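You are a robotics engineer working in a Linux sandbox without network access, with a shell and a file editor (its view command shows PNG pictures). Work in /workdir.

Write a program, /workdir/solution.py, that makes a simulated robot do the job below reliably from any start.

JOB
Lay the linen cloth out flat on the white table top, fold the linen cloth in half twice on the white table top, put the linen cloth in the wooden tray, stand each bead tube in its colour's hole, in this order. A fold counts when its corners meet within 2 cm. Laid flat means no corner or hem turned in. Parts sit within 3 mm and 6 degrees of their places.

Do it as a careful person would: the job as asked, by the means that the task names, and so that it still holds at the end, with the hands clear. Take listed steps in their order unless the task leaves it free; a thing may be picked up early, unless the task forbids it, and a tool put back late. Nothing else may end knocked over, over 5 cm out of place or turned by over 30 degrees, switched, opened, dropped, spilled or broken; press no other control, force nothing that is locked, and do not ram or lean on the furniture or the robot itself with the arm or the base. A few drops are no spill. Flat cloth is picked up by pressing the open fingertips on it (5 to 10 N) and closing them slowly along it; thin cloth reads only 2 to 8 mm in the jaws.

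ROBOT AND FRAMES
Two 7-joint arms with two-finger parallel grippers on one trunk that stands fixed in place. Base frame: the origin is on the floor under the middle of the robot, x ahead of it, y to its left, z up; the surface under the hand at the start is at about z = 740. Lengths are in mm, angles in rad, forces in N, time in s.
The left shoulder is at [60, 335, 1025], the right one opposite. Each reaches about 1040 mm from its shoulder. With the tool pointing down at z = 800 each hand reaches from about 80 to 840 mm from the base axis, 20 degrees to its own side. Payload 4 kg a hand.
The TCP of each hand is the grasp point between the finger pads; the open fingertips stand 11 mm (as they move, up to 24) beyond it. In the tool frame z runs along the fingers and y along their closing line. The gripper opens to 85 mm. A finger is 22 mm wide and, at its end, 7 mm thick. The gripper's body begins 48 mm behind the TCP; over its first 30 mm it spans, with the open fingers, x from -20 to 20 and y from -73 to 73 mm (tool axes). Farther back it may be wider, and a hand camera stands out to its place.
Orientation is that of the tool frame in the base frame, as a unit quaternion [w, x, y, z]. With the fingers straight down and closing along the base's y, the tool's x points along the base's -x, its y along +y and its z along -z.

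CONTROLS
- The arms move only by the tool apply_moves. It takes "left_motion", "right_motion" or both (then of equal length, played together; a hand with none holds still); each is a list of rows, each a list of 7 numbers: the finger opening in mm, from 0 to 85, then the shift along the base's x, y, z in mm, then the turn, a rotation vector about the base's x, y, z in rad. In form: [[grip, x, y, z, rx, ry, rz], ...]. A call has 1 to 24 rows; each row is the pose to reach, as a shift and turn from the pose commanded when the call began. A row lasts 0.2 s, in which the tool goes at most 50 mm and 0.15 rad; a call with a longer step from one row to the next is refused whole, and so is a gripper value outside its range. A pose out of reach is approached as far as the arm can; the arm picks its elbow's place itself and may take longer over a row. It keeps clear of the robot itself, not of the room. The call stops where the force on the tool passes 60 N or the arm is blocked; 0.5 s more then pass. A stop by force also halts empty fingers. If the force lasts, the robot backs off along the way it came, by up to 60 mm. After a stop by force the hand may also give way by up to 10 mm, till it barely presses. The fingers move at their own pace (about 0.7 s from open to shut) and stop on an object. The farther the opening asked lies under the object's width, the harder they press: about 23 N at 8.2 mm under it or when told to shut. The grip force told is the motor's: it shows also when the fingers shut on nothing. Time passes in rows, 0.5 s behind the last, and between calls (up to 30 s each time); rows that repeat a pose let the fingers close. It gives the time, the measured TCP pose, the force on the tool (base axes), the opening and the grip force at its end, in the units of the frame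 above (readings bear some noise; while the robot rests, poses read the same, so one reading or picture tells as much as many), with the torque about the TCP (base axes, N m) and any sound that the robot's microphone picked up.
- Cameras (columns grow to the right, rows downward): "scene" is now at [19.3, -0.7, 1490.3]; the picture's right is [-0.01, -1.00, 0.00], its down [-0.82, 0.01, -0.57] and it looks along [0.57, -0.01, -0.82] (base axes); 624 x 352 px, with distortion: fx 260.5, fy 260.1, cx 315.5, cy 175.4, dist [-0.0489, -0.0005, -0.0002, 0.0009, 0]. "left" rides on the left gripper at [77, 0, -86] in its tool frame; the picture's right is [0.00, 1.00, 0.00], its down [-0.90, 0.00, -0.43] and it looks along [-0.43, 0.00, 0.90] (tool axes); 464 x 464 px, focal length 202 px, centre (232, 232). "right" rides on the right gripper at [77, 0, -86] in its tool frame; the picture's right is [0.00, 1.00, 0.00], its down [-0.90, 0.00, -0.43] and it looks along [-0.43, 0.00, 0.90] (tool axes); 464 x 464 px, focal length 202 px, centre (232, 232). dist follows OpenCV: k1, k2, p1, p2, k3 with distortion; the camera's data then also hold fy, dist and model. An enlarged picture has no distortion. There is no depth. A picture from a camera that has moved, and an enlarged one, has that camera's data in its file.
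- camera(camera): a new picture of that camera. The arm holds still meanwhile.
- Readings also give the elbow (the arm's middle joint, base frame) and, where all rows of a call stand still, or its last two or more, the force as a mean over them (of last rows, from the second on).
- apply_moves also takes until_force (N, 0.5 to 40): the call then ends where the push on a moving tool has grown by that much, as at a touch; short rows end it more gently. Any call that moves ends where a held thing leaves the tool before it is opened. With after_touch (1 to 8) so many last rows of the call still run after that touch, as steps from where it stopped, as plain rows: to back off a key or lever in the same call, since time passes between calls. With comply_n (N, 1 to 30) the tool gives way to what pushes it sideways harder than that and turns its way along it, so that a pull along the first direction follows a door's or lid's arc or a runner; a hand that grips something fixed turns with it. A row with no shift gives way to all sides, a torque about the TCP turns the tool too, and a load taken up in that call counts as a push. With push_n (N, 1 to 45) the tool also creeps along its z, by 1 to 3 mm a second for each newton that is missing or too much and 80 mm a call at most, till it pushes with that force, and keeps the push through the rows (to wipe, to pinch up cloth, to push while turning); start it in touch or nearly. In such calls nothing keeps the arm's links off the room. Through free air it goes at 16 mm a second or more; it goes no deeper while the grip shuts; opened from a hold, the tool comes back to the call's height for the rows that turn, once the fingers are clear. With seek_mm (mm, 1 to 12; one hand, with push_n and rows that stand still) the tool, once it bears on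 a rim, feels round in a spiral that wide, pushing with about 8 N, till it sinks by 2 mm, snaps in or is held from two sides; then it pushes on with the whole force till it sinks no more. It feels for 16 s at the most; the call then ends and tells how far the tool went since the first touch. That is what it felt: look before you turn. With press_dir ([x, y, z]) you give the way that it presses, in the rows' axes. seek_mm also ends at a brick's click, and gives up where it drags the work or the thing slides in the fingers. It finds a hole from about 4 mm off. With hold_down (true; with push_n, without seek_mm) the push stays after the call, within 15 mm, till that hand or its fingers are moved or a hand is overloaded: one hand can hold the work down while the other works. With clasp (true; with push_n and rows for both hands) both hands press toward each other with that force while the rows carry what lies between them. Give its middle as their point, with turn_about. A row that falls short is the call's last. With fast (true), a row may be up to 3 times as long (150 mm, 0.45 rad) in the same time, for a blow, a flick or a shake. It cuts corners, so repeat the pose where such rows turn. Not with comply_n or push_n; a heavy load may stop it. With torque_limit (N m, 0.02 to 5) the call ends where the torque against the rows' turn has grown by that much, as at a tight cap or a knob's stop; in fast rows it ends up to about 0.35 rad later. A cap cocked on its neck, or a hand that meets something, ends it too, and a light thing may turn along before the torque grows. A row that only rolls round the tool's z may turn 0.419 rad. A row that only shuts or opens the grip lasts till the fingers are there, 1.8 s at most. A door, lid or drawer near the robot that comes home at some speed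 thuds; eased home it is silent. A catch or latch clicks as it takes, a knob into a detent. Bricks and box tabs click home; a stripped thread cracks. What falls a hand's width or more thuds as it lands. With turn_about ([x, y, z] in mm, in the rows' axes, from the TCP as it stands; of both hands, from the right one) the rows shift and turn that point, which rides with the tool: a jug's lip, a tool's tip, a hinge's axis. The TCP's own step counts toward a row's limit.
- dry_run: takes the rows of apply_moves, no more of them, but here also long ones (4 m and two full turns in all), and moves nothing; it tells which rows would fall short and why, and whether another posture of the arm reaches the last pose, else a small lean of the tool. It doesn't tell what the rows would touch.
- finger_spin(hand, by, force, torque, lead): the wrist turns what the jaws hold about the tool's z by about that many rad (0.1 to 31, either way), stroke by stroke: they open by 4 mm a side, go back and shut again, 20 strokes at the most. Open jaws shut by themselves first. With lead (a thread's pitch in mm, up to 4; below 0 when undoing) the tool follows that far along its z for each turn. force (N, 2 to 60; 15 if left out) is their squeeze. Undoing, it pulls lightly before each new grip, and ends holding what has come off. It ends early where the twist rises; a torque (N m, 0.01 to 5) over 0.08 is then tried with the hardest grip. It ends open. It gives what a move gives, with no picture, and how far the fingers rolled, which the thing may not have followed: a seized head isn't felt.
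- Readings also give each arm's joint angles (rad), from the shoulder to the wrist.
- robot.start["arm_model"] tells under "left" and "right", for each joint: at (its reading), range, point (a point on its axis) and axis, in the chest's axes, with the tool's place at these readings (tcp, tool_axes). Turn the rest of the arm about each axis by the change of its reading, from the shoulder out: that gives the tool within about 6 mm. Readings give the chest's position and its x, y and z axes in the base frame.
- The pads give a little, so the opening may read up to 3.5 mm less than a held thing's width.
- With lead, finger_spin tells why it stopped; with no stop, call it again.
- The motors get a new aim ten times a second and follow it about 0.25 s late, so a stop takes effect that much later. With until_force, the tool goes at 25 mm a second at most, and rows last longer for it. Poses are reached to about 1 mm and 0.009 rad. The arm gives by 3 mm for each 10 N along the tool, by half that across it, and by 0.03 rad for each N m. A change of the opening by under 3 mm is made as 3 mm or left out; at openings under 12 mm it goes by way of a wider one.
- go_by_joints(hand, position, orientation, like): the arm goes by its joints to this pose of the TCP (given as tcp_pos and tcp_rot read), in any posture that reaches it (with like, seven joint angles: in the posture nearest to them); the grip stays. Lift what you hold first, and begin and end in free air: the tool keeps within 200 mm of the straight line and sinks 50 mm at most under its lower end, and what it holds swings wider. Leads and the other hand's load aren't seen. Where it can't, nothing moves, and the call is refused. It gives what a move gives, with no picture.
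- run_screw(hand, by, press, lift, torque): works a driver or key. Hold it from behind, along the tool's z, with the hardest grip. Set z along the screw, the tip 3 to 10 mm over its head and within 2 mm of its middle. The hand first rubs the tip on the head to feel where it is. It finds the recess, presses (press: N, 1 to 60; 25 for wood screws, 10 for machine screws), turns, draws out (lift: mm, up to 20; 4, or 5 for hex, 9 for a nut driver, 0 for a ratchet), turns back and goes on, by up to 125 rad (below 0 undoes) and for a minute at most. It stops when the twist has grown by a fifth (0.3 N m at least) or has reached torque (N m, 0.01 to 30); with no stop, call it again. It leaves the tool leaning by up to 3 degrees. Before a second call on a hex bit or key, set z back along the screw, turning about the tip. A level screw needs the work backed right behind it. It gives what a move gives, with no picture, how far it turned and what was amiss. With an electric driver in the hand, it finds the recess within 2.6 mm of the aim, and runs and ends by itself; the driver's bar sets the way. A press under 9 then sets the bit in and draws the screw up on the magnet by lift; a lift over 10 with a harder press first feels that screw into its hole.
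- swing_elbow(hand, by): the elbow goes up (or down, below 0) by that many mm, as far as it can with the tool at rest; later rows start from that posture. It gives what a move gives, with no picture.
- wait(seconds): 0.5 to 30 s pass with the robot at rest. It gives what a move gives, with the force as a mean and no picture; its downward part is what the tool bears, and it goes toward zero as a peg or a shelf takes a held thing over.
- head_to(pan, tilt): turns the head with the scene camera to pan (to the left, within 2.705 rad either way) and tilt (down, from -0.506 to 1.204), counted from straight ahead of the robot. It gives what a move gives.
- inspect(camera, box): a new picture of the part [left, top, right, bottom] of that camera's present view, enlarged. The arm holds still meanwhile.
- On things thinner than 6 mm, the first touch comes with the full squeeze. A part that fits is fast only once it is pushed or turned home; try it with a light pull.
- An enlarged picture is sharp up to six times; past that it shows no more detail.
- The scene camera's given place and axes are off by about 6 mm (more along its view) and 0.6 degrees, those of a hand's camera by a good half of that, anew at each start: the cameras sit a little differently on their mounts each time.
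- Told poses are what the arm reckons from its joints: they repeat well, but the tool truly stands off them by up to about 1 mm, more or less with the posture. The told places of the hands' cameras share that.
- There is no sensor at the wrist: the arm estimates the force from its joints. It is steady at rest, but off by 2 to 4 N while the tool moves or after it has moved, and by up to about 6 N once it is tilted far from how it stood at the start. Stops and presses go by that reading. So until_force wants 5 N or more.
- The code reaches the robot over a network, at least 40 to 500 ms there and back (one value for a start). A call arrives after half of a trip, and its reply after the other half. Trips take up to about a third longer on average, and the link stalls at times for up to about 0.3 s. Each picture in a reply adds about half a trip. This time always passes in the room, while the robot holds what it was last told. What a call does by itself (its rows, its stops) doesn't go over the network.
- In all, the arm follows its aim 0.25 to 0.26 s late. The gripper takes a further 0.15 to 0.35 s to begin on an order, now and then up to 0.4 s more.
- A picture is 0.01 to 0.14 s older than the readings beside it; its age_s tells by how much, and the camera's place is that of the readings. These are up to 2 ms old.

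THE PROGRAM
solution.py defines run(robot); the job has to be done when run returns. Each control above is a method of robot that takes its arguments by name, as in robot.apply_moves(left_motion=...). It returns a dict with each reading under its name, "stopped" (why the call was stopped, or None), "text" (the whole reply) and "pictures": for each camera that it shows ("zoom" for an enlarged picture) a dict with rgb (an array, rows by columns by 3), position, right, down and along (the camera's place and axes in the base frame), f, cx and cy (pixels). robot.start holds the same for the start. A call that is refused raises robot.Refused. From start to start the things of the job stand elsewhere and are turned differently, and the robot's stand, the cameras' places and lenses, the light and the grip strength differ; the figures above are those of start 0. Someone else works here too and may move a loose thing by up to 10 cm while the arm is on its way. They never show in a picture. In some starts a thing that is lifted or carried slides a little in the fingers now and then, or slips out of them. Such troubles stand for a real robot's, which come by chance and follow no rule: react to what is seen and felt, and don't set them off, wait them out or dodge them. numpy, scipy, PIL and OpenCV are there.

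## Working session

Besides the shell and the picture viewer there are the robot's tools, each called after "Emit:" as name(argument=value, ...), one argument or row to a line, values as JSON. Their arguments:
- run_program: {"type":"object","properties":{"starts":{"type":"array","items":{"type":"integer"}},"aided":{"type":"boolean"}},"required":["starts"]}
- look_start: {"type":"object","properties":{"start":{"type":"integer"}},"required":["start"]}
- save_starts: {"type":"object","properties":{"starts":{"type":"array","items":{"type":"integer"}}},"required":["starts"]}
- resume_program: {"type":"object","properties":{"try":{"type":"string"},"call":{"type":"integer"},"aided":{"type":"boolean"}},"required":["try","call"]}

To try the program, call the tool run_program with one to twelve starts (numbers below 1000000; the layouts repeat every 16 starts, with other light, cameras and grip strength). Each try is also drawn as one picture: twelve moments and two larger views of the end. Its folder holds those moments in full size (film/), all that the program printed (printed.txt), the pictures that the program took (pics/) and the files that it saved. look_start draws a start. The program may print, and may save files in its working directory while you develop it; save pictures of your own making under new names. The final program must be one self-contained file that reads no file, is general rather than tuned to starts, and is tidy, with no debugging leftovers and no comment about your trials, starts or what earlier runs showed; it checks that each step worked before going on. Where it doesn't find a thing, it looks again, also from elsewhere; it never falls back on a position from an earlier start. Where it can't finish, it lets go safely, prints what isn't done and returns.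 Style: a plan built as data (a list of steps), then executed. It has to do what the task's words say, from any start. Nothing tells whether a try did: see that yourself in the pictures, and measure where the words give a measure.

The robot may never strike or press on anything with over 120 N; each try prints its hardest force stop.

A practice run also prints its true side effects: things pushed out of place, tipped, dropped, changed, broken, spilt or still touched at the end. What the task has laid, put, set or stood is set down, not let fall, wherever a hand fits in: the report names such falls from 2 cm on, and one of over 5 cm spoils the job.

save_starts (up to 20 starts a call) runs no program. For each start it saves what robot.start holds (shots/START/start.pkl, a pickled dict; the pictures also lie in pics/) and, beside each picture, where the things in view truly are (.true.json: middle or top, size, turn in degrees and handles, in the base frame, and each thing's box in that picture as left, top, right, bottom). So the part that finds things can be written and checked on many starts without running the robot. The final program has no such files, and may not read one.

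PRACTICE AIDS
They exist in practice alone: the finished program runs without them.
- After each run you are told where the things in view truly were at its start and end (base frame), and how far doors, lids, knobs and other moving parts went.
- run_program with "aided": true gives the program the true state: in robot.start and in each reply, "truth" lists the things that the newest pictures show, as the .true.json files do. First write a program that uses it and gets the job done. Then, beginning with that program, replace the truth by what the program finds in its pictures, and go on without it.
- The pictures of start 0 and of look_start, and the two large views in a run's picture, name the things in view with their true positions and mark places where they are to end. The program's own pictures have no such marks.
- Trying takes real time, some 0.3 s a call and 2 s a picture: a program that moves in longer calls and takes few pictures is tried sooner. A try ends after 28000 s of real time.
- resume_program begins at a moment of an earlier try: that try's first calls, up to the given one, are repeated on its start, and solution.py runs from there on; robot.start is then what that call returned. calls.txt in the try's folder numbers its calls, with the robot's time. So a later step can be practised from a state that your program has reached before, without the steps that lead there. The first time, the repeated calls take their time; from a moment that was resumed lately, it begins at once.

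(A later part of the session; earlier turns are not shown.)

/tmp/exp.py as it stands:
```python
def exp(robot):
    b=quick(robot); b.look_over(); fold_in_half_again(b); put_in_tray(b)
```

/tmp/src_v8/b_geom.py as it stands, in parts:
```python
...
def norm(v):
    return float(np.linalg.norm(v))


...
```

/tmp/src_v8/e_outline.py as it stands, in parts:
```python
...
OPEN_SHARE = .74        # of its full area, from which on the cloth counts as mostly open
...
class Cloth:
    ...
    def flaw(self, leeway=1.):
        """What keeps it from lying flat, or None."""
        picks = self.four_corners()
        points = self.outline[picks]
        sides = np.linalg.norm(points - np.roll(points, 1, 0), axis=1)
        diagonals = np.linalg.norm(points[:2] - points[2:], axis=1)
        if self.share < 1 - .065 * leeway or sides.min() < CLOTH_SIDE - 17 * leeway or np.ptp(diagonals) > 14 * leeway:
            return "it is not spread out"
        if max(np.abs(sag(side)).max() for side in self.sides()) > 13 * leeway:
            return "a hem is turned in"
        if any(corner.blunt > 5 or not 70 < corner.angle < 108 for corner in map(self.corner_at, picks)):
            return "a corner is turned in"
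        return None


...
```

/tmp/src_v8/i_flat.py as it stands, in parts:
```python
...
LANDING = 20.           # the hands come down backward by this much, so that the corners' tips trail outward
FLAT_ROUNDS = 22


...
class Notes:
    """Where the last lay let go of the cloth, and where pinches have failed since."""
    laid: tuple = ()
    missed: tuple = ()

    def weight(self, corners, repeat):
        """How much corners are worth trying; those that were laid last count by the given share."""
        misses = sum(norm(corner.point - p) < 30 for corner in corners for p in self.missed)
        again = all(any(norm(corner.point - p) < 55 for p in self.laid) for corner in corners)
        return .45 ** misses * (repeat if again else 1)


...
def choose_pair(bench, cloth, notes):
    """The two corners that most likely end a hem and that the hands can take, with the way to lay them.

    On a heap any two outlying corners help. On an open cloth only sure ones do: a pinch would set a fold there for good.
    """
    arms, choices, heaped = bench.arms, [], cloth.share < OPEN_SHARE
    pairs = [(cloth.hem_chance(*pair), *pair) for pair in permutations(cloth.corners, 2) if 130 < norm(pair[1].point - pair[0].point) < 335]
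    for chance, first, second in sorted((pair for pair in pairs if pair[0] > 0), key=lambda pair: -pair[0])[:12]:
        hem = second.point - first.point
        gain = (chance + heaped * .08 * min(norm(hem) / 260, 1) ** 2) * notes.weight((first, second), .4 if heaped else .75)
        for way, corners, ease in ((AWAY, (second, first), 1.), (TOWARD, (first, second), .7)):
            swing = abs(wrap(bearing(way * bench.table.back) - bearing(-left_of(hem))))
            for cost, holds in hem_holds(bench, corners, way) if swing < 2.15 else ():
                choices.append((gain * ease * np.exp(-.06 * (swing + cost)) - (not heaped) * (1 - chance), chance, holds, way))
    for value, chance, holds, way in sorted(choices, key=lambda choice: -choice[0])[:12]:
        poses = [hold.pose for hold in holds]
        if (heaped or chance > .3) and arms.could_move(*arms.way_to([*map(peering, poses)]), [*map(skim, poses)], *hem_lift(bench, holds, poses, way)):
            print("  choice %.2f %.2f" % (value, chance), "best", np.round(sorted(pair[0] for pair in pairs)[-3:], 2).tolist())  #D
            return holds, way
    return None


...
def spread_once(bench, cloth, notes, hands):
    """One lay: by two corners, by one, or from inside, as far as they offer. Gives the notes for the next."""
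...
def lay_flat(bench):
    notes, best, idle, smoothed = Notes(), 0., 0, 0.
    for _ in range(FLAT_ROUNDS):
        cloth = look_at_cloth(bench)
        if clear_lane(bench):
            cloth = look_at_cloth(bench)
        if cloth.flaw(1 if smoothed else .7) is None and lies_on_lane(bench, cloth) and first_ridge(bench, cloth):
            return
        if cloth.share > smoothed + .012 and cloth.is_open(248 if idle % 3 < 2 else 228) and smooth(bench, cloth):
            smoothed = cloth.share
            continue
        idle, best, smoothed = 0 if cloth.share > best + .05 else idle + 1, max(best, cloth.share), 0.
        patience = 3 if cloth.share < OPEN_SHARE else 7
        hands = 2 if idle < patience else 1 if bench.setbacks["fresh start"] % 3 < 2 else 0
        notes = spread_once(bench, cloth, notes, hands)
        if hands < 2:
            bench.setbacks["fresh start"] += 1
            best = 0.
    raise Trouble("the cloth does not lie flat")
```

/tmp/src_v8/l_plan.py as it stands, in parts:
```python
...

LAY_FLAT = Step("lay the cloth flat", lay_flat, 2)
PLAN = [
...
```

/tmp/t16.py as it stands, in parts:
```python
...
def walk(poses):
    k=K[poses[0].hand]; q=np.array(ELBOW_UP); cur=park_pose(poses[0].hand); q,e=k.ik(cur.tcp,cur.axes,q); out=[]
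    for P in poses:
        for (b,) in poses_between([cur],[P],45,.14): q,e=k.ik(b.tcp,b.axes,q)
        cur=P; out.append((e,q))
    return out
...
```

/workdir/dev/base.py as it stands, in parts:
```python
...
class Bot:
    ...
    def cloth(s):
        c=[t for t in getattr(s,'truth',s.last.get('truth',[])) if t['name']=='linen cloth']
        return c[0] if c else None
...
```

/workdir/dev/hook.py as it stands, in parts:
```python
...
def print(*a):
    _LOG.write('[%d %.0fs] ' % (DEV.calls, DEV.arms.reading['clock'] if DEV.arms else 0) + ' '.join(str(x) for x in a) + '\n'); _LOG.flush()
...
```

```bash
cd /workdir && cat src/f_arms.py; cat dev/hook.py; cat dev/mk.sh dev/b2.sh
```

```text
# ---------------------------------------------------------------- moving the arms

@dataclass(frozen=True)
class Pose:
    """Where a hand's fingertips are, the bearing of its camera's side, and how its fingers lean from straight down."""
    hand: str
    tip: np.ndarray
    yaw: float
    lean: np.ndarray

    @property
    def axes(self):
        return turn([self.lean[1], -self.lean[0], 0]) @ turn([0, 0, self.yaw]) @ np.diag([1., -1., -1.])

    @property
    def tcp(self):
        return self.tip - TIP_BEYOND_TCP * self.axes[:, 2]

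    @property
    def reach(self):
        return norm(self.tip - WRIST_BEHIND_TIP * self.axes[:, 2] - SHOULDER[self.hand])

    @property
    def twist(self):
        """The yaw, counted from the way out from the shoulder; the wrist rolls farther to its own side."""
        return wrap(self.yaw - outward(self.hand, self.tip) - SIDE[self.hand] / 2) + SIDE[self.hand] / 2

    def at(self, p=None, z=None):
        return replace(self, tip=at_height(self.tip if p is None else p, self.tip[2] if z is None else z))

    def shifted(self, way, z=None):
        return self.at(self.tip[:2] + way, z)

    def swung(self, angle):
        """The same pose, turned about the upright through its fingertips."""
        return replace(self, yaw=self.yaw + angle, lean=turned(self.lean, angle))

    def within(self, reach=FULL_REACH):
        """The same pose, leaning outward or inward as far as the arm needs."""
        pose, out = self, heading(outward(self.hand, self.tip))
        while not LEAST_REACH < pose.reach < reach and norm(pose.lean) < 1.3:
            pose = replace(pose, lean=pose.lean + np.copysign(.02, pose.reach - LEAST_REACH) * out)
        return pose

    def numbers(self):
        return np.array([*self.tip, outward(self.hand, self.tip) + self.twist, *self.lean])

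    def hull(self, opening):
        """Points on the outside of the fingers, the gripper's body, the camera and the wrist."""
        boxes = ((11, opening / 2 + 7, 0), (11, opening / 2 + 12, -24), (14, opening / 2 + 22, -40), (16, opening / 2 + 34, -54),
                 (18, opening / 3 + 48, -70), (20, opening / 8 + 63, -88), (38, 52, -120), (45, 45, -160), (45, 45, -330))
        points = [(a * x, b * y, z) for x, y, z in boxes for a in (-1, 0, 1) for b in (-1, -.5, 0, .5, 1)]
        points += [(100, y, z) for y in (-25, 25) for z in (-100, -140)]
        return self.tip + np.array(points, float) @ self.axes.T

    def balls(self, opening):
        """The middles and radii of balls that cover the fingers, the gripper's body, the camera and the wrist."""
        pairs = ((opening / 2 + 4, -10, 14), (opening / 2 + 12, -45, 18), (opening / 4 + 24, -85, 30))
        balls = np.array([(0, side * y, z, radius) for y, z, radius in pairs for side in (-1, 1)] + [(78, 0, -120, 31)]
                         + [(0, 0, z, radius) for z, radius in ((-125, 45), (-175, 48), (-225, 50), (-280, 55), (-333, 60))])
        return self.tip + balls[:, :3] @ self.axes.T, balls[:, 3]


def clearance(left, right, opening):
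    (left_middles, left_radii), (right_middles, right_radii) = left.balls(opening), right.balls(opening)
    return (np.linalg.norm(left_middles[:, None] - right_middles, axis=-1) - left_radii[:, None] - right_radii).min()


def apart(poses, opening):
    """The poses of one or both hands; both lean away from each other as far as they need to stay clear."""
    for _ in range(20 if len(poses) == 2 else 0):
        if clearance(*poses, opening) > 12:
            break
        poses = [replace(pose, lean=pose.lean + .03 * unit((other.tip - pose.tip)[:2])) for pose, other in zip(poses, poses[::-1])]
    return poses


def other_hand(hand):
    return HANDS[hand == "left"]


def outward(hand, p):
    return bearing(np.asarray(p)[:2] - SHOULDER[hand][:2])


def upright(hand, p, z, yaw):
    return Pose(hand, at_height(p, z), yaw, np.zeros(2))


def level_pose(hand, p, z, yaw, least=0.):
    """The pose that leans least while both fingertips stay at one height, or None if none is in reach."""
    way = heading(yaw) * np.sign(np.cos(yaw - outward(hand, p)))
    for lean in np.arange(least, .95, .03):
        pose = Pose(hand, at_height(p, z), yaw, lean * way)
        if max(pose.reach, pose.at(z=z + 70).reach) < FULL_REACH:
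            return pose
    return None


def viewpoint(hand, target, distance, twist=0.):
    """A pose whose camera sees the target past the fingers, their tips that far from it."""
    out = outward(hand, target)
    for lean in np.arange(.12, 1.1, .03):
        pose = Pose(hand, target, out + twist, lean * heading(out))
        pose = replace(pose, tip=target - pose.axes @ [50, 0, distance])
        if pose.reach < EASY_REACH:
            break
    return pose


def park_pose(hand):
    return Pose(hand, np.array([330., SIDE[hand] * 470, 1000.]), 0., np.array([.1, 0.]))


class Arms:
    """The robot's two arms and three cameras."""

    def __init__(self, robot):
        self.robot = robot
        self.reading = robot.start
        self.opening = {hand: 85. if self.gap(hand) > 30 else 0. for hand in HANDS}
        self.mounts = {camera: np.zeros(6) for camera in (*HANDS, "scene")}
        self.head = robot.start["pictures"].get("scene")

    def call(self, control, **arguments):
        try:
            reply = getattr(self.robot, control)(**arguments)
        except self.robot.Refused as refusal:
            raise Trouble(f"{control} was refused: {refusal}") from refusal
        if "left_tcp_pos" in reply:
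            self.reading = reply
        return reply

    def gap(self, hand):
        return self.reading[hand + "_finger_gap"]

    def pose(self, hand):
        axes = Rotation.from_quat(np.roll(self.reading[hand + "_tcp_rot"], -1)).as_matrix()
        lean = unit(axes[:2, 2]) * np.arccos(np.clip(-axes[2, 2], -1, 1))
        yaw = bearing(turn([-lean[1], lean[0], 0]) @ axes[:, 0])
        return Pose(hand, self.reading[hand + "_tcp_pos"] + TIP_BEYOND_TCP * axes[:, 2], yaw, lean)

    def rows(self, motions, **options):
        """Play rows as they are; a stop that was not asked for is trouble."""
        reply = self.call("apply_moves", **as_arguments(motions), **options)
        self.opening.update({hand: float(rows[-1][0]) for hand, rows in motions.items()})
        if "left the tool" in (reply["stopped"] or ""):
            if all(self.gap(hand) > 26 for hand in motions):
                return False
            raise Slip("what was held has left the fingers")
        if reply["stopped"] and "until_force" not in options:
            raise Trouble(f"a move was stopped: {reply['stopped']}")
        return bool(reply["stopped"])

    def way_through(self, stations, step, turn_step, opening):
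        stations = [station if isinstance(station, list) else [station] for station in stations]
        way = [[self.pose(pose.hand) for pose in stations[0]]]
        for start, end in zip(way[:1] + stations, stations):
            for between in poses_between(start, end, step, turn_step):
                way += poses_between(way[-1], apart(between, opening), step + 2, turn_step + .005)
        return way

    def rows_along(self, way, opening):
        return {start.hand: [[self.opening[start.hand] if opening is None else opening,
                              *(pose.tcp - start.tcp), *turn_between(start.axes, pose.axes)] for pose in later]
                for start, *later in zip(*way)}

    def move(self, *stations, opening=None, step=45., **options):
        """Go through stations, each a pose or a list of poses, one for each moving hand. True if a touch ended it."""
        way = self.way_through(stations, step, .14, max(self.opening.values()) if opening is None else opening)
        for first in range(0, len(way) - 1, 24):
            if self.rows(self.rows_along(way[first:first + 25], opening), **options):
                return True
        for pose in way[-1]:
            if norm(self.pose(pose.hand).tip - pose.tip) > 25:
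                raise Trouble(f"the {pose.hand} hand fell short of its aim")
        return False

    def could_move(self, *stations):
        """Whether the arms would get through these stations without meeting their limits or each other."""
        motions = self.rows_along(self.way_through(stations, 500., 1.5, 60.)[:25], None)
        try:
            text = self.call("dry_run", **as_arguments(motions))["text"]
            print("dry", text[:230]) if "fall short" in text else None  #D
            return "fall short" not in text
        except Trouble:
            return False

    def way_to(self, poses, height=860.):
        """The stations of the safe way to these poses: up, across, and down."""
        here = [self.pose(pose.hand) for pose in poses]
        heights = [max(a.tip[2], b.tip[2], height) for a, b in zip(here, poses)]
        return [[pose.at(z=z).within() for pose, z in zip(ends, heights)] for ends in (here, poses)] + [list(poses)]

    def travel(self, *poses, opening=None, height=860.):
        self.move(*self.way_to(poses, height), opening=opening)

    def park(self, *hands):
        away = [park_pose(hand) for hand in hands or HANDS if norm(self.pose(hand).tip - park_pose(hand).tip) > 20]
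        if away:
            self.travel(*away)

    def reset(self, hand):
        """Park the hand with its elbow up and its wrist in the middle of its range."""
        pose = park_pose(hand)
        self.call("go_by_joints", hand=hand, position=pose.tcp.tolist(), like=ELBOW_UP,
                  orientation=np.roll(Rotation.from_matrix(pose.axes).as_quat(), 1).tolist())

    def grip(self, hands, opening):
        self.rows({hand: [[opening, 0, 0, 0, 0, 0, 0]] for hand in hands})

    def rise(self, hands, height=30.):
        self.rows({hand: [[self.opening[hand], 0, 0, height * k / 2, 0, 0, 0] for k in (1, 2)] for hand in hands})

    def view(self, camera):
        picture = self.call("camera", camera=camera)["pictures"][camera]
        if camera == "scene":
            self.head = picture
        return View(picture, camera, self.mounts[camera])

    def close_view(self, camera, points):
        """An enlarged picture of the part of the camera's view that holds these points."""
        if camera == "scene":
            whole = View(self.head) if self.head else self.view(camera)
        else:
            pose = self.pose(camera)
            right, down, along = (pose.axes @ CAMERA_AXES).T
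            whole = View({**HAND_CAMERA, "position": pose.tcp + pose.axes @ CAMERA_ON_TOOL, "right": right,
                          "down": down, "along": along, "rgb": np.empty((464, 464, 0))})
        pixels = whole.pixel(points)
        low = np.clip(pixels.min(0), 0, whole.size - 40)
        high = np.clip(pixels.max(0), low + 40, whole.size)
        reply = self.call("inspect", camera=camera, box=[int(x) for x in (*low, *high)])
        return View(reply["pictures"]["zoom"], camera, self.mounts[camera])


def as_arguments(motions):
    return {hand + "_motion": np.array(rows, float).tolist() for hand, rows in motions.items()}


def poses_between(starts, ends, step, turn_step):
    """The stations from one to the next, near enough to each other for one row each."""
    changes = [end.numbers() - start.numbers() for start, end in zip(starts, ends)]
    count = max(max((norm(d[:3]) + TIP_BEYOND_TCP * norm(d[4:])) / step, (abs(d[3]) + norm(d[4:])) / turn_step) for d in changes)
    stations = []
    for share in np.linspace(0, 1, int(count) + 2)[1:]:
        numbers = [start.numbers() + share * d for start, d in zip(starts, changes)]
        stations.append([Pose(start.hand, n[:3], n[3], n[4:]) for start, n in zip(starts, numbers)])
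    return stations


def around(p, z, radius):
    return at_height(np.asarray(p)[:2] + radius * heading(np.arange(8) * np.pi / 4).T, z)



# ======== development hooks
import pickle, sys, traceback
np.set_printoptions(precision=1, suppress=True, linewidth=200, legacy='1.25')
_LOG = open('log.txt', 'w'); _say = print
class Cap(BaseException): pass
class DEV: cap = 1000; n = 0; calls = 0; truth = {}; arms = None; raw = []
def print(*a):
    _LOG.write('[%d %.0fs] ' % (DEV.calls, DEV.arms.reading['clock'] if DEV.arms else 0) + ' '.join(str(x) for x in a) + '\n'); _LOG.flush()
def _note(o):
    if 'truth' in o:
        DEV.raw = o['truth']
        for t in o['truth']: DEV.truth[t['name'] + ('' if 'centre' in t else ' top')] = t
_call = Arms.call
def _dev_call(self, control, **kw):
    if DEV.arms is None: _note(self.robot.start)
    DEV.arms = self; DEV.calls += 1
    if self.reading['clock'] > DEV.cap: print('CAP'); raise Cap()
    o = _call(self, control, **kw); _note(o)
    if o.get('stopped') and 'until_force' not in kw: print('STOPPED', o['stopped'])
    if control == 'apply_moves' and 'short' in o['text']: print('SHORT', [l for l in o['text'].split('\n') if 'short' in l])
    if control in ('camera', 'inspect'):
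        p = o['pictures']['zoom' if control == 'inspect' else kw['camera']]; q = dict(p); DEV.n += 1
        q['rgb'] = cv2.imencode('.png', p['rgb'][..., ::-1])[1]; q['truth'] = DEV.raw; q['camera'] = kw['camera']; q['mount'] = self.mounts[kw['camera']]
        q['read'] = {k: v for k, v in self.reading.items() if k not in ('pictures', 'truth', 'text', 'arm_model')}
        f = sys._getframe(1)
        while f.f_code.co_name in ('view', 'close_view', 'search', '<lambda>', 'find', '<listcomp>'): f = f.f_back
        pickle.dump(q, open('d%03d_%s.pkl' % (DEV.calls, f.f_code.co_name), 'wb'))
    return o
Arms.call = _dev_call
def true_corners(): return np.array(DEV.truth['linen cloth']['own_corners'])
def attempt(f, *a):
    try: return f(*a)
    except Trouble as e: print('TROUBLE', f.__name__, a[1:], e)
    except Exception: print(traceback.format_exc())
def report(bench, cloth, holds=None, what=None):
    C = true_corners(); T = bench.table
    if not holds:
        print('STATE', 'area', round(cloth.area / CLOTH_SIDE ** 2, 2), 'open', DEV.truth['linen cloth']['lies_open'], (cloth.flaw() or 'FLAT') if cloth.area > .8 * CLOTH_SIDE ** 2 else '', np.round(np.c_[T.place(C), C[:, 2] - 740]).astype(int).tolist())
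    else:
        print('  ACT', {None: 'kite', 1: 'away', -1: 'toward'}[what], *['%s c%d@%d a%d l%.2f lean%.1f' % (h.pose.hand[0], np.linalg.norm(C[:, :2] - h.corner.point, axis=1).argmin(), np.linalg.norm(C[:, :2] - h.corner.point, axis=1).min(), h.corner.angle, h.corner.chance, norm(h.pose.lean)) for h in holds], 'L%d' % norm(holds[0].corner.point - holds[-1].corner.point))
def look_away(b): b.arms.robot.head_to(pan=-2.6, tilt=-.4)
def variant():
    k=int(open('/tmp/count').read()); open('/tmp/count','w').write(str(k+1)); return k
def rel(b):
    C=true_corners(); return np.round(np.c_[b.table.place(C),C[:,2]-740]).astype(int).tolist()
def dists():
    C=true_corners(); return {'%d%d'%(i,j):int(round(norm(C[i]-C[j]))) for i in range(4) for j in range(i) if norm(C[i]-C[j])<90}
def tent(b,poses,seen):
    m=(poses[0].tip+poses[1].tip)[:2]/2; a=unit(poses[1].tip-poses[0].tip)[:2]; C=true_corners()[:,:2]-m
    print('  tent',[b.arms.gap(h) for h in HANDS],'seen',seen.tolist(),'true',C@left_of(a),C@a)
def quick(robot):
    b=Bench(robot); b.arms.view('scene'); t=DEV.truth['white table top top']; y=np.radians(t['yaw']); back=heading(y+np.pi/2)
    b.table=Table(np.array(t['top'][:2])+340*left_of(back)-312.5*back,back)
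    top=np.array(DEV.truth['wooden tray top']['top'][:2]); c=DEV.truth['wooden tray']; mid=np.array(c['centre'][:2])
    u=max((heading(np.radians(c['yaw'])+k*np.pi/2) for k in range(4)),key=lambda u:u@(mid-top)); b.tray=Tray((top+mid-25*u)/2,u); b.to_fold=back
    k=min(MOUNTS,key=lambda k:norm(np.array(k)-b.arms.head['position'])); print('mount key',norm(np.array(k)-b.arms.head['position'])); b.arms.mounts.update({c:np.array(m) for c,m in MOUNTS[k].items()})
    return b
def peek(b,p,hand='left',yaw=None,lean=.9,r=45):
    yaw=outward(hand,p) if yaw is None else yaw
    pose=Pose(hand,at_height(p,750),yaw,lean*heading(yaw)); pose=replace(pose,tip=pose.tip-pose.axes@[40,0,110])
    b.arms.travel(pose,opening=85,height=820); b.arms.close_view(hand,around(p,750,r))
def snap(b,p=None,r=190):
    b.arms.head=b.arms.head or b.arms.robot.camera(camera='scene')['pictures']['scene']
    b.arms.close_view('scene',around(b.table.point(145,130) if p is None else p,780,r))
    if max(abs(true_corners()[:,2]-740))<500: print('  ',[b.arms.gap(h) for h in HANDS],rel(b))
def verdict(b,tag):
    c=look_at_cloth(b,true_corners()[:,:2].mean(0)*.5+.5*np.array(DEV.truth['linen cloth']['centre'][:2]),150); C=true_corners()
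    print('RESULT',tag,'MAX',round(max(norm(x-y) for x in C for y in C)),rel(b),'top',DEV.truth['linen cloth']['top_z']-740,'open',DEV.truth['linen cloth']['lies_open']); return c
_run=run
def run(robot):
    try: (globals().get('exp') or _run)(robot)
    except Cap: pass
    except Exception: print(traceback.format_exc())
cd /workdir; cat src/[a-z]_*.py dev/hook.py /tmp/mounts.py /tmp/exp.py > solution.py && python3 -m py_compile solution.py
sh /workdir/dev/brief.sh $1 'STATE|ACT|TROUBLE|DONE|Error|stroke|Could|CAP' 60 | sed -E 's/ l[01]\.[0-9]+//g; s/ lean[0-9.]*//g; s/stroke [^|]*\|/s/g; s/ L[0-9]*\|/|/g; s/ l\|/|/g; s/ lea?\|/|/g'
```

```bash
cd /workdir && sh dev/b2.sh 062 | cut -c1-1500; cat src/c_picture.py src/d_things.py
```

```text
== 32: -> 0.34  |away l c3@1 a89 r c2@6 a72|-> 0.34  |away l c0@2 a93 r c3@2 a71|-> 0.78  |away l c0@0 a83 r c3@1 a68|-> 0.88  |ssCould not lay the cloth flat: the left hand fell short of it|-> 0.95 FLAT |ss-> 0.96 FLAT |-> 0.49  |-> 0.5  |-> 0.27  |-> 0.26  |
== 33: -> 0.31  |-> 0.31  |away l c0@2 a60 r c3@1 a92|-> 0.67  |away l c3@2 a91 r c2@2 a87|-> 0.92  |ss-> 0.97 FLAT |-> 0.51  |-> 0.51  |-> 0.27  |-> 0.29  |
== 34: -> 0.27  |away l c3@1 a95 r c2@25 a123|TROUBLE the pinch came up empty|-> 0.27  |away l c0@9 a142 r c3@2 a83|-> 0.5  |away l c0@44 a70 r c3@1 a51|-> 0.48  |toward l c0@0 a91 r c2@25 a86|-> 0.51  |away l c3@1 a87 r c2@12 a64|-> 0.67  |away l c2@11 a42 r c1@33 a85|-> 0.63  |away l c2@11 a63 r c1@40 a49|-> 0.69  |toward l c2@11 a58 r c3@2 a84|-> 0.72  |kite l c0@2 a101|-> 0.35  |away l c1@16 a120 r c0@4 a18|-> 0.28  |away l c2@53 a174 r c0@2 a60|-> 0.35  |away l c2@38 a92 r c0@27 a152|TROUBLE the corner is not where it was|-> 0.35  |kite l c2@22 a100|TROUBLE the pinch came up empty|-> 0.36  |away l c2@32 a129 r c0@59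 a133|-> 0.49  |toward l c2@3 a89 r c1@9 a108|-> 0.73  |away l c0@2 a81 r c1@31 a85|-> 0.72  |away l c1@31 a74 r c2@26 a87|CAP|
== 35: -> 0.23  |away l c0@10 a33 r c3@87 a138|TROUBLE what was held has left the fingers|-> 0.31  |away l c0@6 a75 r c2@29 a104|-> 0.44  |toward l c0@1 a91 r c3@1 a91|-> 0.48  |away l c0@59 a146 r c2@3 a85|-> 0.39  |toward l c3@2 a70 r c2@4 a44|-> 0.86  |sss-> 0.95  |ss-> 0.96 FLAT |-> 0.51  |-> 0.51  |sCould not fold the cloth in half again: the ridge did not ru|-> 0.44  |Could not fold the cloth in half again: the fold is not trim|-> 0.44  |away l c0@126 a92 r c2@1 a92|-> 0.41  |away l c0@14 a78 r c2@90 a92|-> 0.45  |toward l c3@2 a92 r c2@1 a79|-> 0.58  |away l c0@0 a91 r c1@115 a97|-> 0.55  |away l c3@1 a84 r c0@1 a97|-> 0.8  |toward l c2@2 a75 r c1@1 a93|-> 0.9  |away l c3@2 a102 r c0@1 a83|CAP|
== 36: -> 0.23  |kite l c2@3 a82|-> 0.29  |away l c2@5 a62 r c0@39 a140|-> 0.75  |toward l c1@4 a93 r c0@2 a90|-> 0.85  |toward l c1@3 a90 r c0@2 a95|-> 0.82  |toward l c1@2 a78 r c0@1 a94|-> 0.82  |toward l c1@1 a76 r c0@1 a88|-> 0.8  |toward l c1@2 a87 r c0@1 a87|-> 0.84  |away l c3@37 a133 r c0@2 a86|-> 0.89  |away l c0@2 a84 r c1@3 a101|-> 0.92  |away l c3@3 a100 r c0@1 a91|TROUBLE the pinch came up empty|-> 0.84  |ss-> 0.9  |ss-> 0.97 a corner is turned in |ss-> 0.98 FLAT |-> 0.51  |-> 0.52  |CAP|
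== 37: -> 0.26  |toward l c0@2 a66 r c2@2 a91|TROUBLE a move was stopped: stopped in row 1 (left hand): th|-> 0.26  |away l c0@4 a75 r c3@27 a42|-> 0.64  |toward l c0@4 a88 r c1@1 a90|-> 0.82  |away l c0@1 a83 r c3@56 a91|-> 0.89  |toward l c1@1 a94 r c2@2 a92|-> 0.85  |toward l c1@0 a95 r c2@3 a46|-> 0.85  |toward l c1@1 a98 r c2@2 a47|-> 0.84  |toward l c1@1 a94 r c2@3 a46|-> 0.8  |away l c0@2 a55 r c3@10 a125|-> 0.85  |away l c1@26 a98 r c0@2 a90|TROUBLE what was held has left the fingers|-> 0.35  |kite l c0@10 a133|-> 0.3  |away l c1@48 a116 r c0@2 a37|-> 0.52  |toward l c2@1 a90 r c3@0 a81|-> 0.8  |away l c1@25 a91 r c0@4 a96|-> 0.9  |away l c0@0 a87 r c3@2 a93|TROUBLE the left hand fell short of its aim|CAP|
== 38: -> 0.23  |toward l c3@34 a87 r c0@7 a116|-> 0.41  |away l c2@1 a86 r c0@36 a102|-> 0.64  |away l c3@3 a89 r c2@2 a92|-> 0.85  |toward l c0@1 a87 r c1@4 a98|-> 0.92  |ss-> 0.94  |ss-> 0.98 FLAT |-> 0.5  |-> 0.51  |sCould not fold the cloth in half again: the ridge did not ru|-> 0.43  |Could not fold the cloth in half again: the fold is not trim|-> 0.43  |away l c3@130 a92 r c1@1 a85|-> 0.32  |toward l c0@1 a93 r c1@2 a45|-> 0.41  |away l c0@2 a87 r c3@51 a95|-> 0.78  |away l c1@0 a82 r c0@2 a99|-> 0.88  |ss-> 0.96 FLAT |-> 0.51  |-> 0.51  |-> 0.52  |CAP|
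== 40: -> 0.27  |away l c3@65 a98 r c2@3 a87|-> 0.52  |away l c2@5 a47 r c1@49 a104|-> 0.64  |toward l c2@10 a38 r c3@3 a96|-> 0.74  |away l c0@1 a91 r c3@3 a94|-> 0.93  |ss-> 0.97 FLAT |ss-> 0.96 FLAT |-> 0.52  |-> 0.51  |sCould not fold the cloth in half again: the ridge did not ru|-> 0.47  |s-> 0.51  |-> 0.27  |-> 0.27  |
== 41: -> 0.24  |away l c3@33 a74 r c2@1 a81|-> 0.56  |away l c3@5 a94 r c2@7 a34|-> 0.63  |away l c2@4 a19 r c1@68 a91|-> 0.64  |away l c2@7 a39 r c1@52 a106|-> 0.7  |toward l c3@1 a86 r c0@2 a93|-> 0.89  |toward l c3@1 a82 r c0@0 a95|-> 0.93  |ss-> 0.97 a corner is turned in |ss-> 0.97 FLAT |-> 0.51  |-> 0.5  |-> 0.26  |-> 0.26  |
== 44: -> 0.28  |toward l c0@1 a88 r c2@2 a90|-> 0.38  |away l c3@51 a80 r c2@0 a62|-> 0.61  |toward l c0@2 a93 r c1@15 a75|-> 0.86  |away l c0@1 a103 r c3@1 a88|-> 0.92  |toward l c1@2 a89 r c2@2 a81|-> 0.94  |away l c1@0 a85 r c0@5 a88|-> 0.93  |away l c2@0 a92 r c1@2 a82|-> 0.97 a corner is turned in |away l c1@4 a83 r c0@2 a91|-> 0.93  |ss-> 0.97 FLAT |-> 0.53  |-> 0.51  |Could not fold the cloth in half again: what was held has|-> 0.47  |s-> 0.51  |-> 0.27  |-> 0.26  |
== 45: -> 0.24  |-> 0.24  |away l c3@26 a63 r c2@1 a90|-> 0.56  |away l c3@1 a90 r c2@3 a87|-> 0.4  |away l c3@2 a94 r c2@1 a81|-> 0.69  |away l c2@2 a91 r c1@1 a91|-> 0.93  |ss-> 0.95  |ss-> 0.98 FLAT |-> 0.49  |-> 0.51  |-> 0.26  |Could not fold the cloth in half again: the fold is not trim|-> 0.26  |away l c2@116 a91 r c0@121 a84|-> 0.27  |away l c2@84 a114 r c0@1 a93|-> 0.3  |toward l c2@2 a91 r c0@1 a73|-> 0.37  |toward l c2@3 a75 r c0@4 a35|-> 0.39  |toward l c2@13 a83 r c0@1 a42|-> 0.42  |toward l c3@1 a91 r c0@1 a74|-> 0.83  |toward l c3@7 a70 r c0@2 a75|CAP|
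== 47: -> 0.28  |away l c3@1 a90 r c2@79 a89|-> 0.68  |toward l c3@1 a94 r c0@2 a90|TROUBLE the pinch came up empty|-> 0.68  |away l c0@1 a88 r c3@2 a74|-> 0.94  |ss-> 0.98 FLAT |-> 0.49  |-> 0.51  |-> 0.27  |Could not fold the cloth in half again: the fold is not trim|-> 0.27  |away l c3@134 a100 r c1@117 a85|-> 0.23  |toward l c0@1 a96 r c1@104 a78|TROUBLE a move was stopped: stopped in row 11 (left hand): t|-> 0.21  |toward l c3@85 a88 r c1@98 a73|-> 0.2  |kite l c1@2 a157|-> 0.25  |away l c1@6 a98 r c2@2 a89|-> 0.27  |away l c1@5 a53 r c3@47 a138|-> 0.28  |toward l c1@2 a76 r c2@3 a53|-> 0.35  |away l c1@5 a86 r c3@25 a93|-> 0.42  |away l c3@25 a106 r c2@3 a38|-> 0.61  |away l c2@11 a77 r c1@12 a136|CAP|
# ---------------------------------------------------------------- pictures

class View:
    """A picture with its camera; mount is a correction of the camera's place and axes, in its own axes."""

    def __init__(self, picture, camera="scene", mount=np.zeros(6)):
        told = np.stack([picture["right"], picture["down"], picture["along"]], 1)
        self.picture, self.camera = picture, camera
        self.position = picture["position"] + told @ mount[:3]
        self.axes = told @ turn(mount[3:])
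        self.focal = np.array([picture["f"], picture.get("fy", picture["f"])])
        self.centre = np.array([picture["cx"], picture["cy"]])
        self.size = np.array(picture["rgb"].shape[1::-1])

    def pixel(self, p):
        d = (np.asarray(p, float) - self.position) @ self.axes
        flat = d[..., :2] / np.maximum(d[..., 2:], 1.)
        if self.picture.get("dist") is not None:
            k1, k2 = self.picture["dist"][:2]
            r2 = np.minimum((flat ** 2).sum(-1, keepdims=True), 3.)
            flat = flat * (1 + k1 * r2 + k2 * r2 ** 2)
        return self.centre + self.focal * flat

    def shows(self, p):
        pixel = self.pixel(p)
        return np.all((pixel > 2) & (pixel < self.size - 2), -1)

    def relevel(self, p, z_from, z_to):
        """Where the ray through a point at one height meets another height."""
        eye = self.position
        return eye[:2] + (np.asarray(p) - eye[:2]) * (eye[2] - z_to) / (eye[2] - z_from)

    def sample(self, points):
        pixel = self.pixel(points).astype(np.float32) - .5
        return cv2.remap(self.balanced(), pixel[..., 0], pixel[..., 1], cv2.INTER_LINEAR)

    def balanced(self):
        """The colours, scaled so that the table top comes out white."""
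        if not hasattr(self, "_balanced"):
            rgb = cv2.GaussianBlur(self.picture["rgb"].astype(np.float32), (0, 0), .6) + 3
            darkest = rgb.min(2)
            self._balanced = rgb / np.median(rgb[darkest >= np.percentile(darkest, 88)], axis=0)
        return self._balanced

    def from_above(self, middle, half, z, step=1.):
        """The level plane at height z as seen from straight above, and the place of each of its pixels."""
        ticks = np.arange(-half, half + step / 2, step)
        places = np.stack(np.meshgrid(middle[0] + ticks, middle[1] + ticks, indexing="ij"), -1)
        return self.sample(at_height(places, z)), places


def tint(image, hue, width=14.):
    """How strongly each pixel shows this hue: its saturation, fading as its own hue differs."""
    hsv = cv2.cvtColor(image, cv2.COLOR_RGB2HSV)
    off = (hsv[..., 0] - hue + 180) % 360 - 180
    return hsv[..., 1] * np.exp(-(off / width) ** 4) * (hsv[..., 2] > .1)


def cloth_mask(image):
    red, green, blue = np.moveaxis(image, -1, 0)
    return (red > 1.3 * green) & (red > 1.25 * blue) & (np.abs(green - blue) < .2 * (red - np.minimum(green, blue)))


def opened(mask, size):
    return cv2.morphologyEx(mask.astype(np.uint8), cv2.MORPH_OPEN, disc(size))


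def closed(mask, size):
    return cv2.morphologyEx(mask.astype(np.uint8), cv2.MORPH_CLOSE, disc(size))


def disc(size):
    return cv2.getStructuringElement(cv2.MORPH_ELLIPSE, (size, size))


def blobs(mask, places):
    """The places of the pixels of each connected part of the mask, the largest first."""
    count, labels, stats, _ = cv2.connectedComponentsWithStats(mask.astype(np.uint8))
    return [places[labels == 1 + k] for k in np.argsort(-stats[1:, cv2.CC_STAT_AREA])[:12]]


def rim_points(view, middle, z, radii, hue, angles):
    """Where a colour ends, going outward from the middle along each of these bearings."""
    steps = np.arange(*radii, .2)
    ways = np.stack([np.cos(angles), np.sin(angles)], -1)
    colours = view.sample(at_height(middle + ways[:, None] * steps[:, None], z))
    shares = colours / np.maximum(colours.sum(-1, keepdims=True), 1e-3)
    fall = -gaussian_filter1d(shares, 2, axis=1, order=1)
    own = np.median(shares[:, :4].reshape(-1, 3), 0) - np.median(shares[:, -4:].reshape(-1, 3), 0)
    edge = (fall @ own).argmax(1)
    coloured = tint(colours, hue, 20)[np.arange(len(angles)), np.maximum(edge - 8, 0)] > .15
    return (middle + ways * steps[edge, None])[coloured & (edge > 2) & (edge < len(steps) - 3)]


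# ---------------------------------------------------------------- finding the table, the tray and the tubes

def find_table(view):
    """The bright rectangle of the table's size whose edges stand out best."""
    step, half = 4., 700.
    middle = np.array([650., 0.])
    image, places = view.from_above(middle, half, TABLE_Z, step)
    seen = view.shows(at_height(places, TABLE_Z))
    light = np.where(seen, np.minimum(image.min(2), 1.1), np.nan).astype(np.float32)
    wide, deep = (int(round(size / step / 2)) for size in TABLE_SIZE)
    centre = (half / step, half / step)
    best = (0., None)
    for degrees in np.arange(-89, 90, 1.):
        spun = cv2.warpAffine(light, cv2.getRotationMatrix2D(centre, -degrees, 1), light.shape, borderValue=np.nan)
        score = 0
        for axis, offset, window in ((0, deep, (2 * wide, 1)), (1, wide, (1, 2 * deep))):
            rise = np.clip(np.nan_to_num(np.roll(spun, -1, axis) - np.roll(spun, 1, axis)), -.15, .15)
            rise, slack = cv2.blur(rise, window), np.ones((3, 3), np.uint8)
            score = score + np.roll(cv2.dilate(rise, slack), offset, axis) + np.roll(cv2.dilate(-rise, slack), -offset, axis)
        score = cv2.GaussianBlur(score * cv2.blur(np.nan_to_num(spun), (2 * wide, 2 * deep)), (0, 0), 1)
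        if score.max() > best[0]:
            depth, leftward = np.array(np.unravel_index(score.argmax(), score.shape)) * step - half
            back = heading(np.radians(degrees))
            corner = middle + (depth - TABLE_SIZE[1] / 2) * back + (leftward + TABLE_SIZE[0] / 2) * left_of(back)
            best = (score.max(), Table(corner, back))
    return best[1] if best[0] > .2 else None


def refine_table(view, table):
    """The table again, from a near view of its front and left edges."""
    lines = []
    offsets = np.arange(-30, 30, .5)
    for along, inward in ((table.right, table.back), (table.back, table.right)):
        feet = table.corner + np.arange(35, 420, 4)[:, None] * along
        points = feet[:, None] + offsets[:, None] * inward
        light = view.sample(at_height(points, TABLE_Z)).min(2)
        rise = gaussian_filter1d(light, 2, axis=1, order=1)
        edge = rise.argmax(1)
        good = view.shows(at_height(points, TABLE_Z)).all(1) & (rise.max(1) > .03) & (light[:, -8:].min(1) > .6)
        if good.sum() < 20:
            return table
        lines.append(fit_line(points[np.arange(len(feet)), edge][good]))
    back = unit(left_of(lines[0][1]) + lines[1][1])
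    if abs(lines[0][1] @ lines[1][1]) > .04 or back @ table.back < .995:
        return table
    return Table(meeting((lines[0][0], -left_of(back)), (lines[1][0], back)), back)


def find_rings(view, middle, half):
    """The middle of each coloured ring of the rack that shows well."""
    image, places = view.from_above(middle, half, RACK_Z)
    inner, outer = RING_RADII
    radius = np.hypot(*np.mgrid[-24:25, -24:25])
    band, beside = (radius > inner) & (radius < outer), (radius < inner - 1) | (radius > outer + 1) & (radius < outer + 4)
    pattern = (band / band.sum() - beside / beside.sum()).astype(np.float32)
    rings = {}
    for colour, hue in HUES.items():
        match = cv2.filter2D(tint(image, hue), -1, pattern)
        if match.max() < .07:
            continue
        guess = places[np.unravel_index(match.argmax(), match.shape)]
        rim = rim_points(view, guess, RACK_Z, (outer - 3.5, outer + 3.5), hue, np.linspace(0, 2 * np.pi, 72, endpoint=False))
        if len(rim) >= 30:
            centre, size, share = fit_circle(rim, guess, outer)
            if abs(size - outer) < 1.5 and share * len(rim) >= 26:
                rings[colour] = centre
    return rings


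def find_tray(view, middle, half):
    """The tray, from the row of rings on its rack."""
    rings = find_rings(view, middle, half)
    if len(rings) < 2:
        return None
    rank, seen = np.array([rank_of(colour) for colour in rings]), np.array(list(rings.values()))
    row = unit((rank - rank.mean()) @ seen)
    rack = seen.mean(0) - rank.mean() * HOLE_PITCH * row
    if np.abs(rack + rank[:, None] * HOLE_PITCH * row - seen).max() > 4:
        return None
    return Tray(rack - HOLES_FROM_TRAY * left_of(row), left_of(row))


def find_wood(view, table):
    """The middle of the largest patch of wood on the table."""
    image, places = view.from_above(table.middle, 480, RACK_Z, 3.)
    patches = blobs(opened(tint(image, WOOD_HUE, 11) > .2, 5) & table.holds(places, -10), places)
    if not patches or len(patches[0]) * 9 < .15 * np.prod(TRAY_SIZE):
        return None
    return np.array(cv2.minAreaRect(patches[0].astype(np.float32))[0], float)


def spot_cap(view, colour, middle, half, allowed=None, z=CAP_Z):
    """Roughly where a cap of this colour is: the best round spot of its size, or None."""
    image, places = view.from_above(middle, half, z, 1.5)
    radius = np.hypot(*np.mgrid[-12:13, -12:13]) * 1.5
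    x, y = np.mgrid[-12:13, -12:13]
    away = unit(middle - view.position[:2])
    inside = radius < CAP_RADIUS - 1
    around = (radius > CAP_RADIUS + 1) & (radius < CAP_RADIUS + 6) & (x * away[0] + y * away[1] > -5)
    match = cv2.filter2D(tint(image, HUES[colour], 16), -1, (inside / inside.sum() - around / around.sum()).astype(np.float32))
    if allowed is not None:
        match = match * allowed(places)
    return places[np.unravel_index(match.argmax(), match.shape)] if match.max() > .11 else None


def measure_cap(view, colour, guess, z=CAP_Z):
    """Middle and radius of a cap's top at this height, from the part of its rim that faces away from the camera."""
    away = guess - view.position[:2]
    spread = 1.7 if norm(away) > CAP_RADIUS else np.pi
    for _ in range(2):
        rim = rim_points(view, guess, z, (CAP_RADIUS - 4.5, CAP_RADIUS + 4.5), HUES[colour],
                         bearing(away) + np.linspace(-spread, spread, 60))
        if len(rim) < 24:
            return None
        guess, radius, share = fit_circle(rim, guess, CAP_RADIUS)
    return (guess, radius) if share > .55 else None
```

```bash
cd /workdir && python3 - <<'E'
import re
def sub(f,a,b,n=1):
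    s=open(f).read(); assert s.count(a)>=1,(f,a); open(f,'w').write(s.replace(a,b) if n==0 else s.replace(a,b,n))
sub('src/e_outline.py',"if any(corner.blunt > 5 or not 70 < corner.angle < 108 for corner in map(self.corner_at, picks)):",
 "if any(corner.blunt > 5 or corner.chance < .35 or not 70 < corner.angle < 108 for corner in map(self.corner_at, picks)):")
f='src/i_flat.py'
sub(f,"FLAT_ROUNDS = 22\n","PATIENCE = 1800.        # s on the robot's clock; no lay is begun after that\n")
sub(f,'''    """Where the last lay let go of the cloth, and where pinches have failed since."""
    laid: tuple = ()
    missed: tuple = ()

    def weight(self, corners, repeat):
        """How much corners are worth trying; those that were laid last count by the given share."""
        misses = sum(norm(corner.point - p) < 30 for corner in corners for p in self.missed)
        again = all(any(norm(corner.point - p) < 55 for p in self.laid) for corner in corners)
        return .45 ** misses * (repeat if again else 1)
''','''    """Where the last lay let go of the cloth, where pinches have failed since, and how many lays have not helped."""
    laid: tuple = ()
    missed: tuple = ()
    idle: int = 0

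    def laid_last(self, corners):
        return all(any(norm(corner.point - p) < 55 for p in self.laid) for corner in corners)

    def weight(self, corners, repeat):
        """How much corners are worth trying; those that were laid last count by the given share."""
        misses = sum(norm(corner.point - p) < 30 for corner in corners for p in self.missed)
        return .45 ** misses * (repeat if self.laid_last(corners) else 1)
''')
sub(f,'''        for way, corners, ease in''','''        risk = 0 if heaped else 1 - chance + .35 * notes.idle * notes.laid_last((first, second))
        for way, corners, ease in''')
sub(f,"- (not heaped) * (1 - chance), chance","- risk, chance")
sub(f,'''    notes, best, idle, smoothed = Notes(), 0., 0, 0.
    for _ in range(FLAT_ROUNDS):''','''    notes, best, idle, smoothed = Notes(), 0., 0, 0.
    while bench.arms.reading["clock"] < PATIENCE:''')
sub(f,"patience = 3 if cloth.share < OPEN_SHARE else 7\n        hands = 2 if idle < patience else","hands = 2 if idle < (3 if cloth.share < OPEN_SHARE else 6) else")
sub(f,"notes = spread_once(bench, cloth, notes, hands)","notes = spread_once(bench, cloth, replace(notes, idle=idle), hands)")
sub('src/l_plan.py','lay_flat, 2)','lay_flat, 8)')
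E
cat > dev/final.sh <<'E'
cd /workdir; cat src/[a-z]_*.py | grep -v '#D$' | python3 -c "import sys; sys.stdout.write(sys.stdin.read().rstrip()+'\n')" > ${1:-solution.py} && python3 -m py_compile ${1:-solution.py}
E
sh dev/final.sh /tmp/final.py; python3 -m pyflakes /tmp/final.py 2>&1 | head; python3 - <<'E'
import re,ast
s=open('/tmp/final.py').read()
t=ast.parse(s)
names=set()
for n in ast.walk(t):
    if isinstance(n,(ast.FunctionDef,ast.ClassDef)): names.add(n.name)
for n in t.body:
    if isinstance(n,ast.Assign):
        for x in ast.walk(n.targets[0]):
            if isinstance(x,ast.Name): names.add(x.id)
    if isinstance(n,(ast.Import,ast.ImportFrom)):
        for a in n.names: names.add(a.asname or a.name)
print([n for n in names if len(re.findall(r'\b'+n+r'\b',s))<2])
print(len(s.split('\n')), max(map(len,s.split('\n'))))
E
echo 'def exp(robot): DEV.cap=1150; _run(robot)' > /tmp/exp.py; sh dev/mk.sh; rm -rf /tmp/src_v9; cp -r src /tmp/src_v9; nproc; df -h /workdir | tail -1
```

```text
python3.13: No module named pyflakes
[]
1878 151
2
/dev/vda        252G  5.2G   76G   7% /
```

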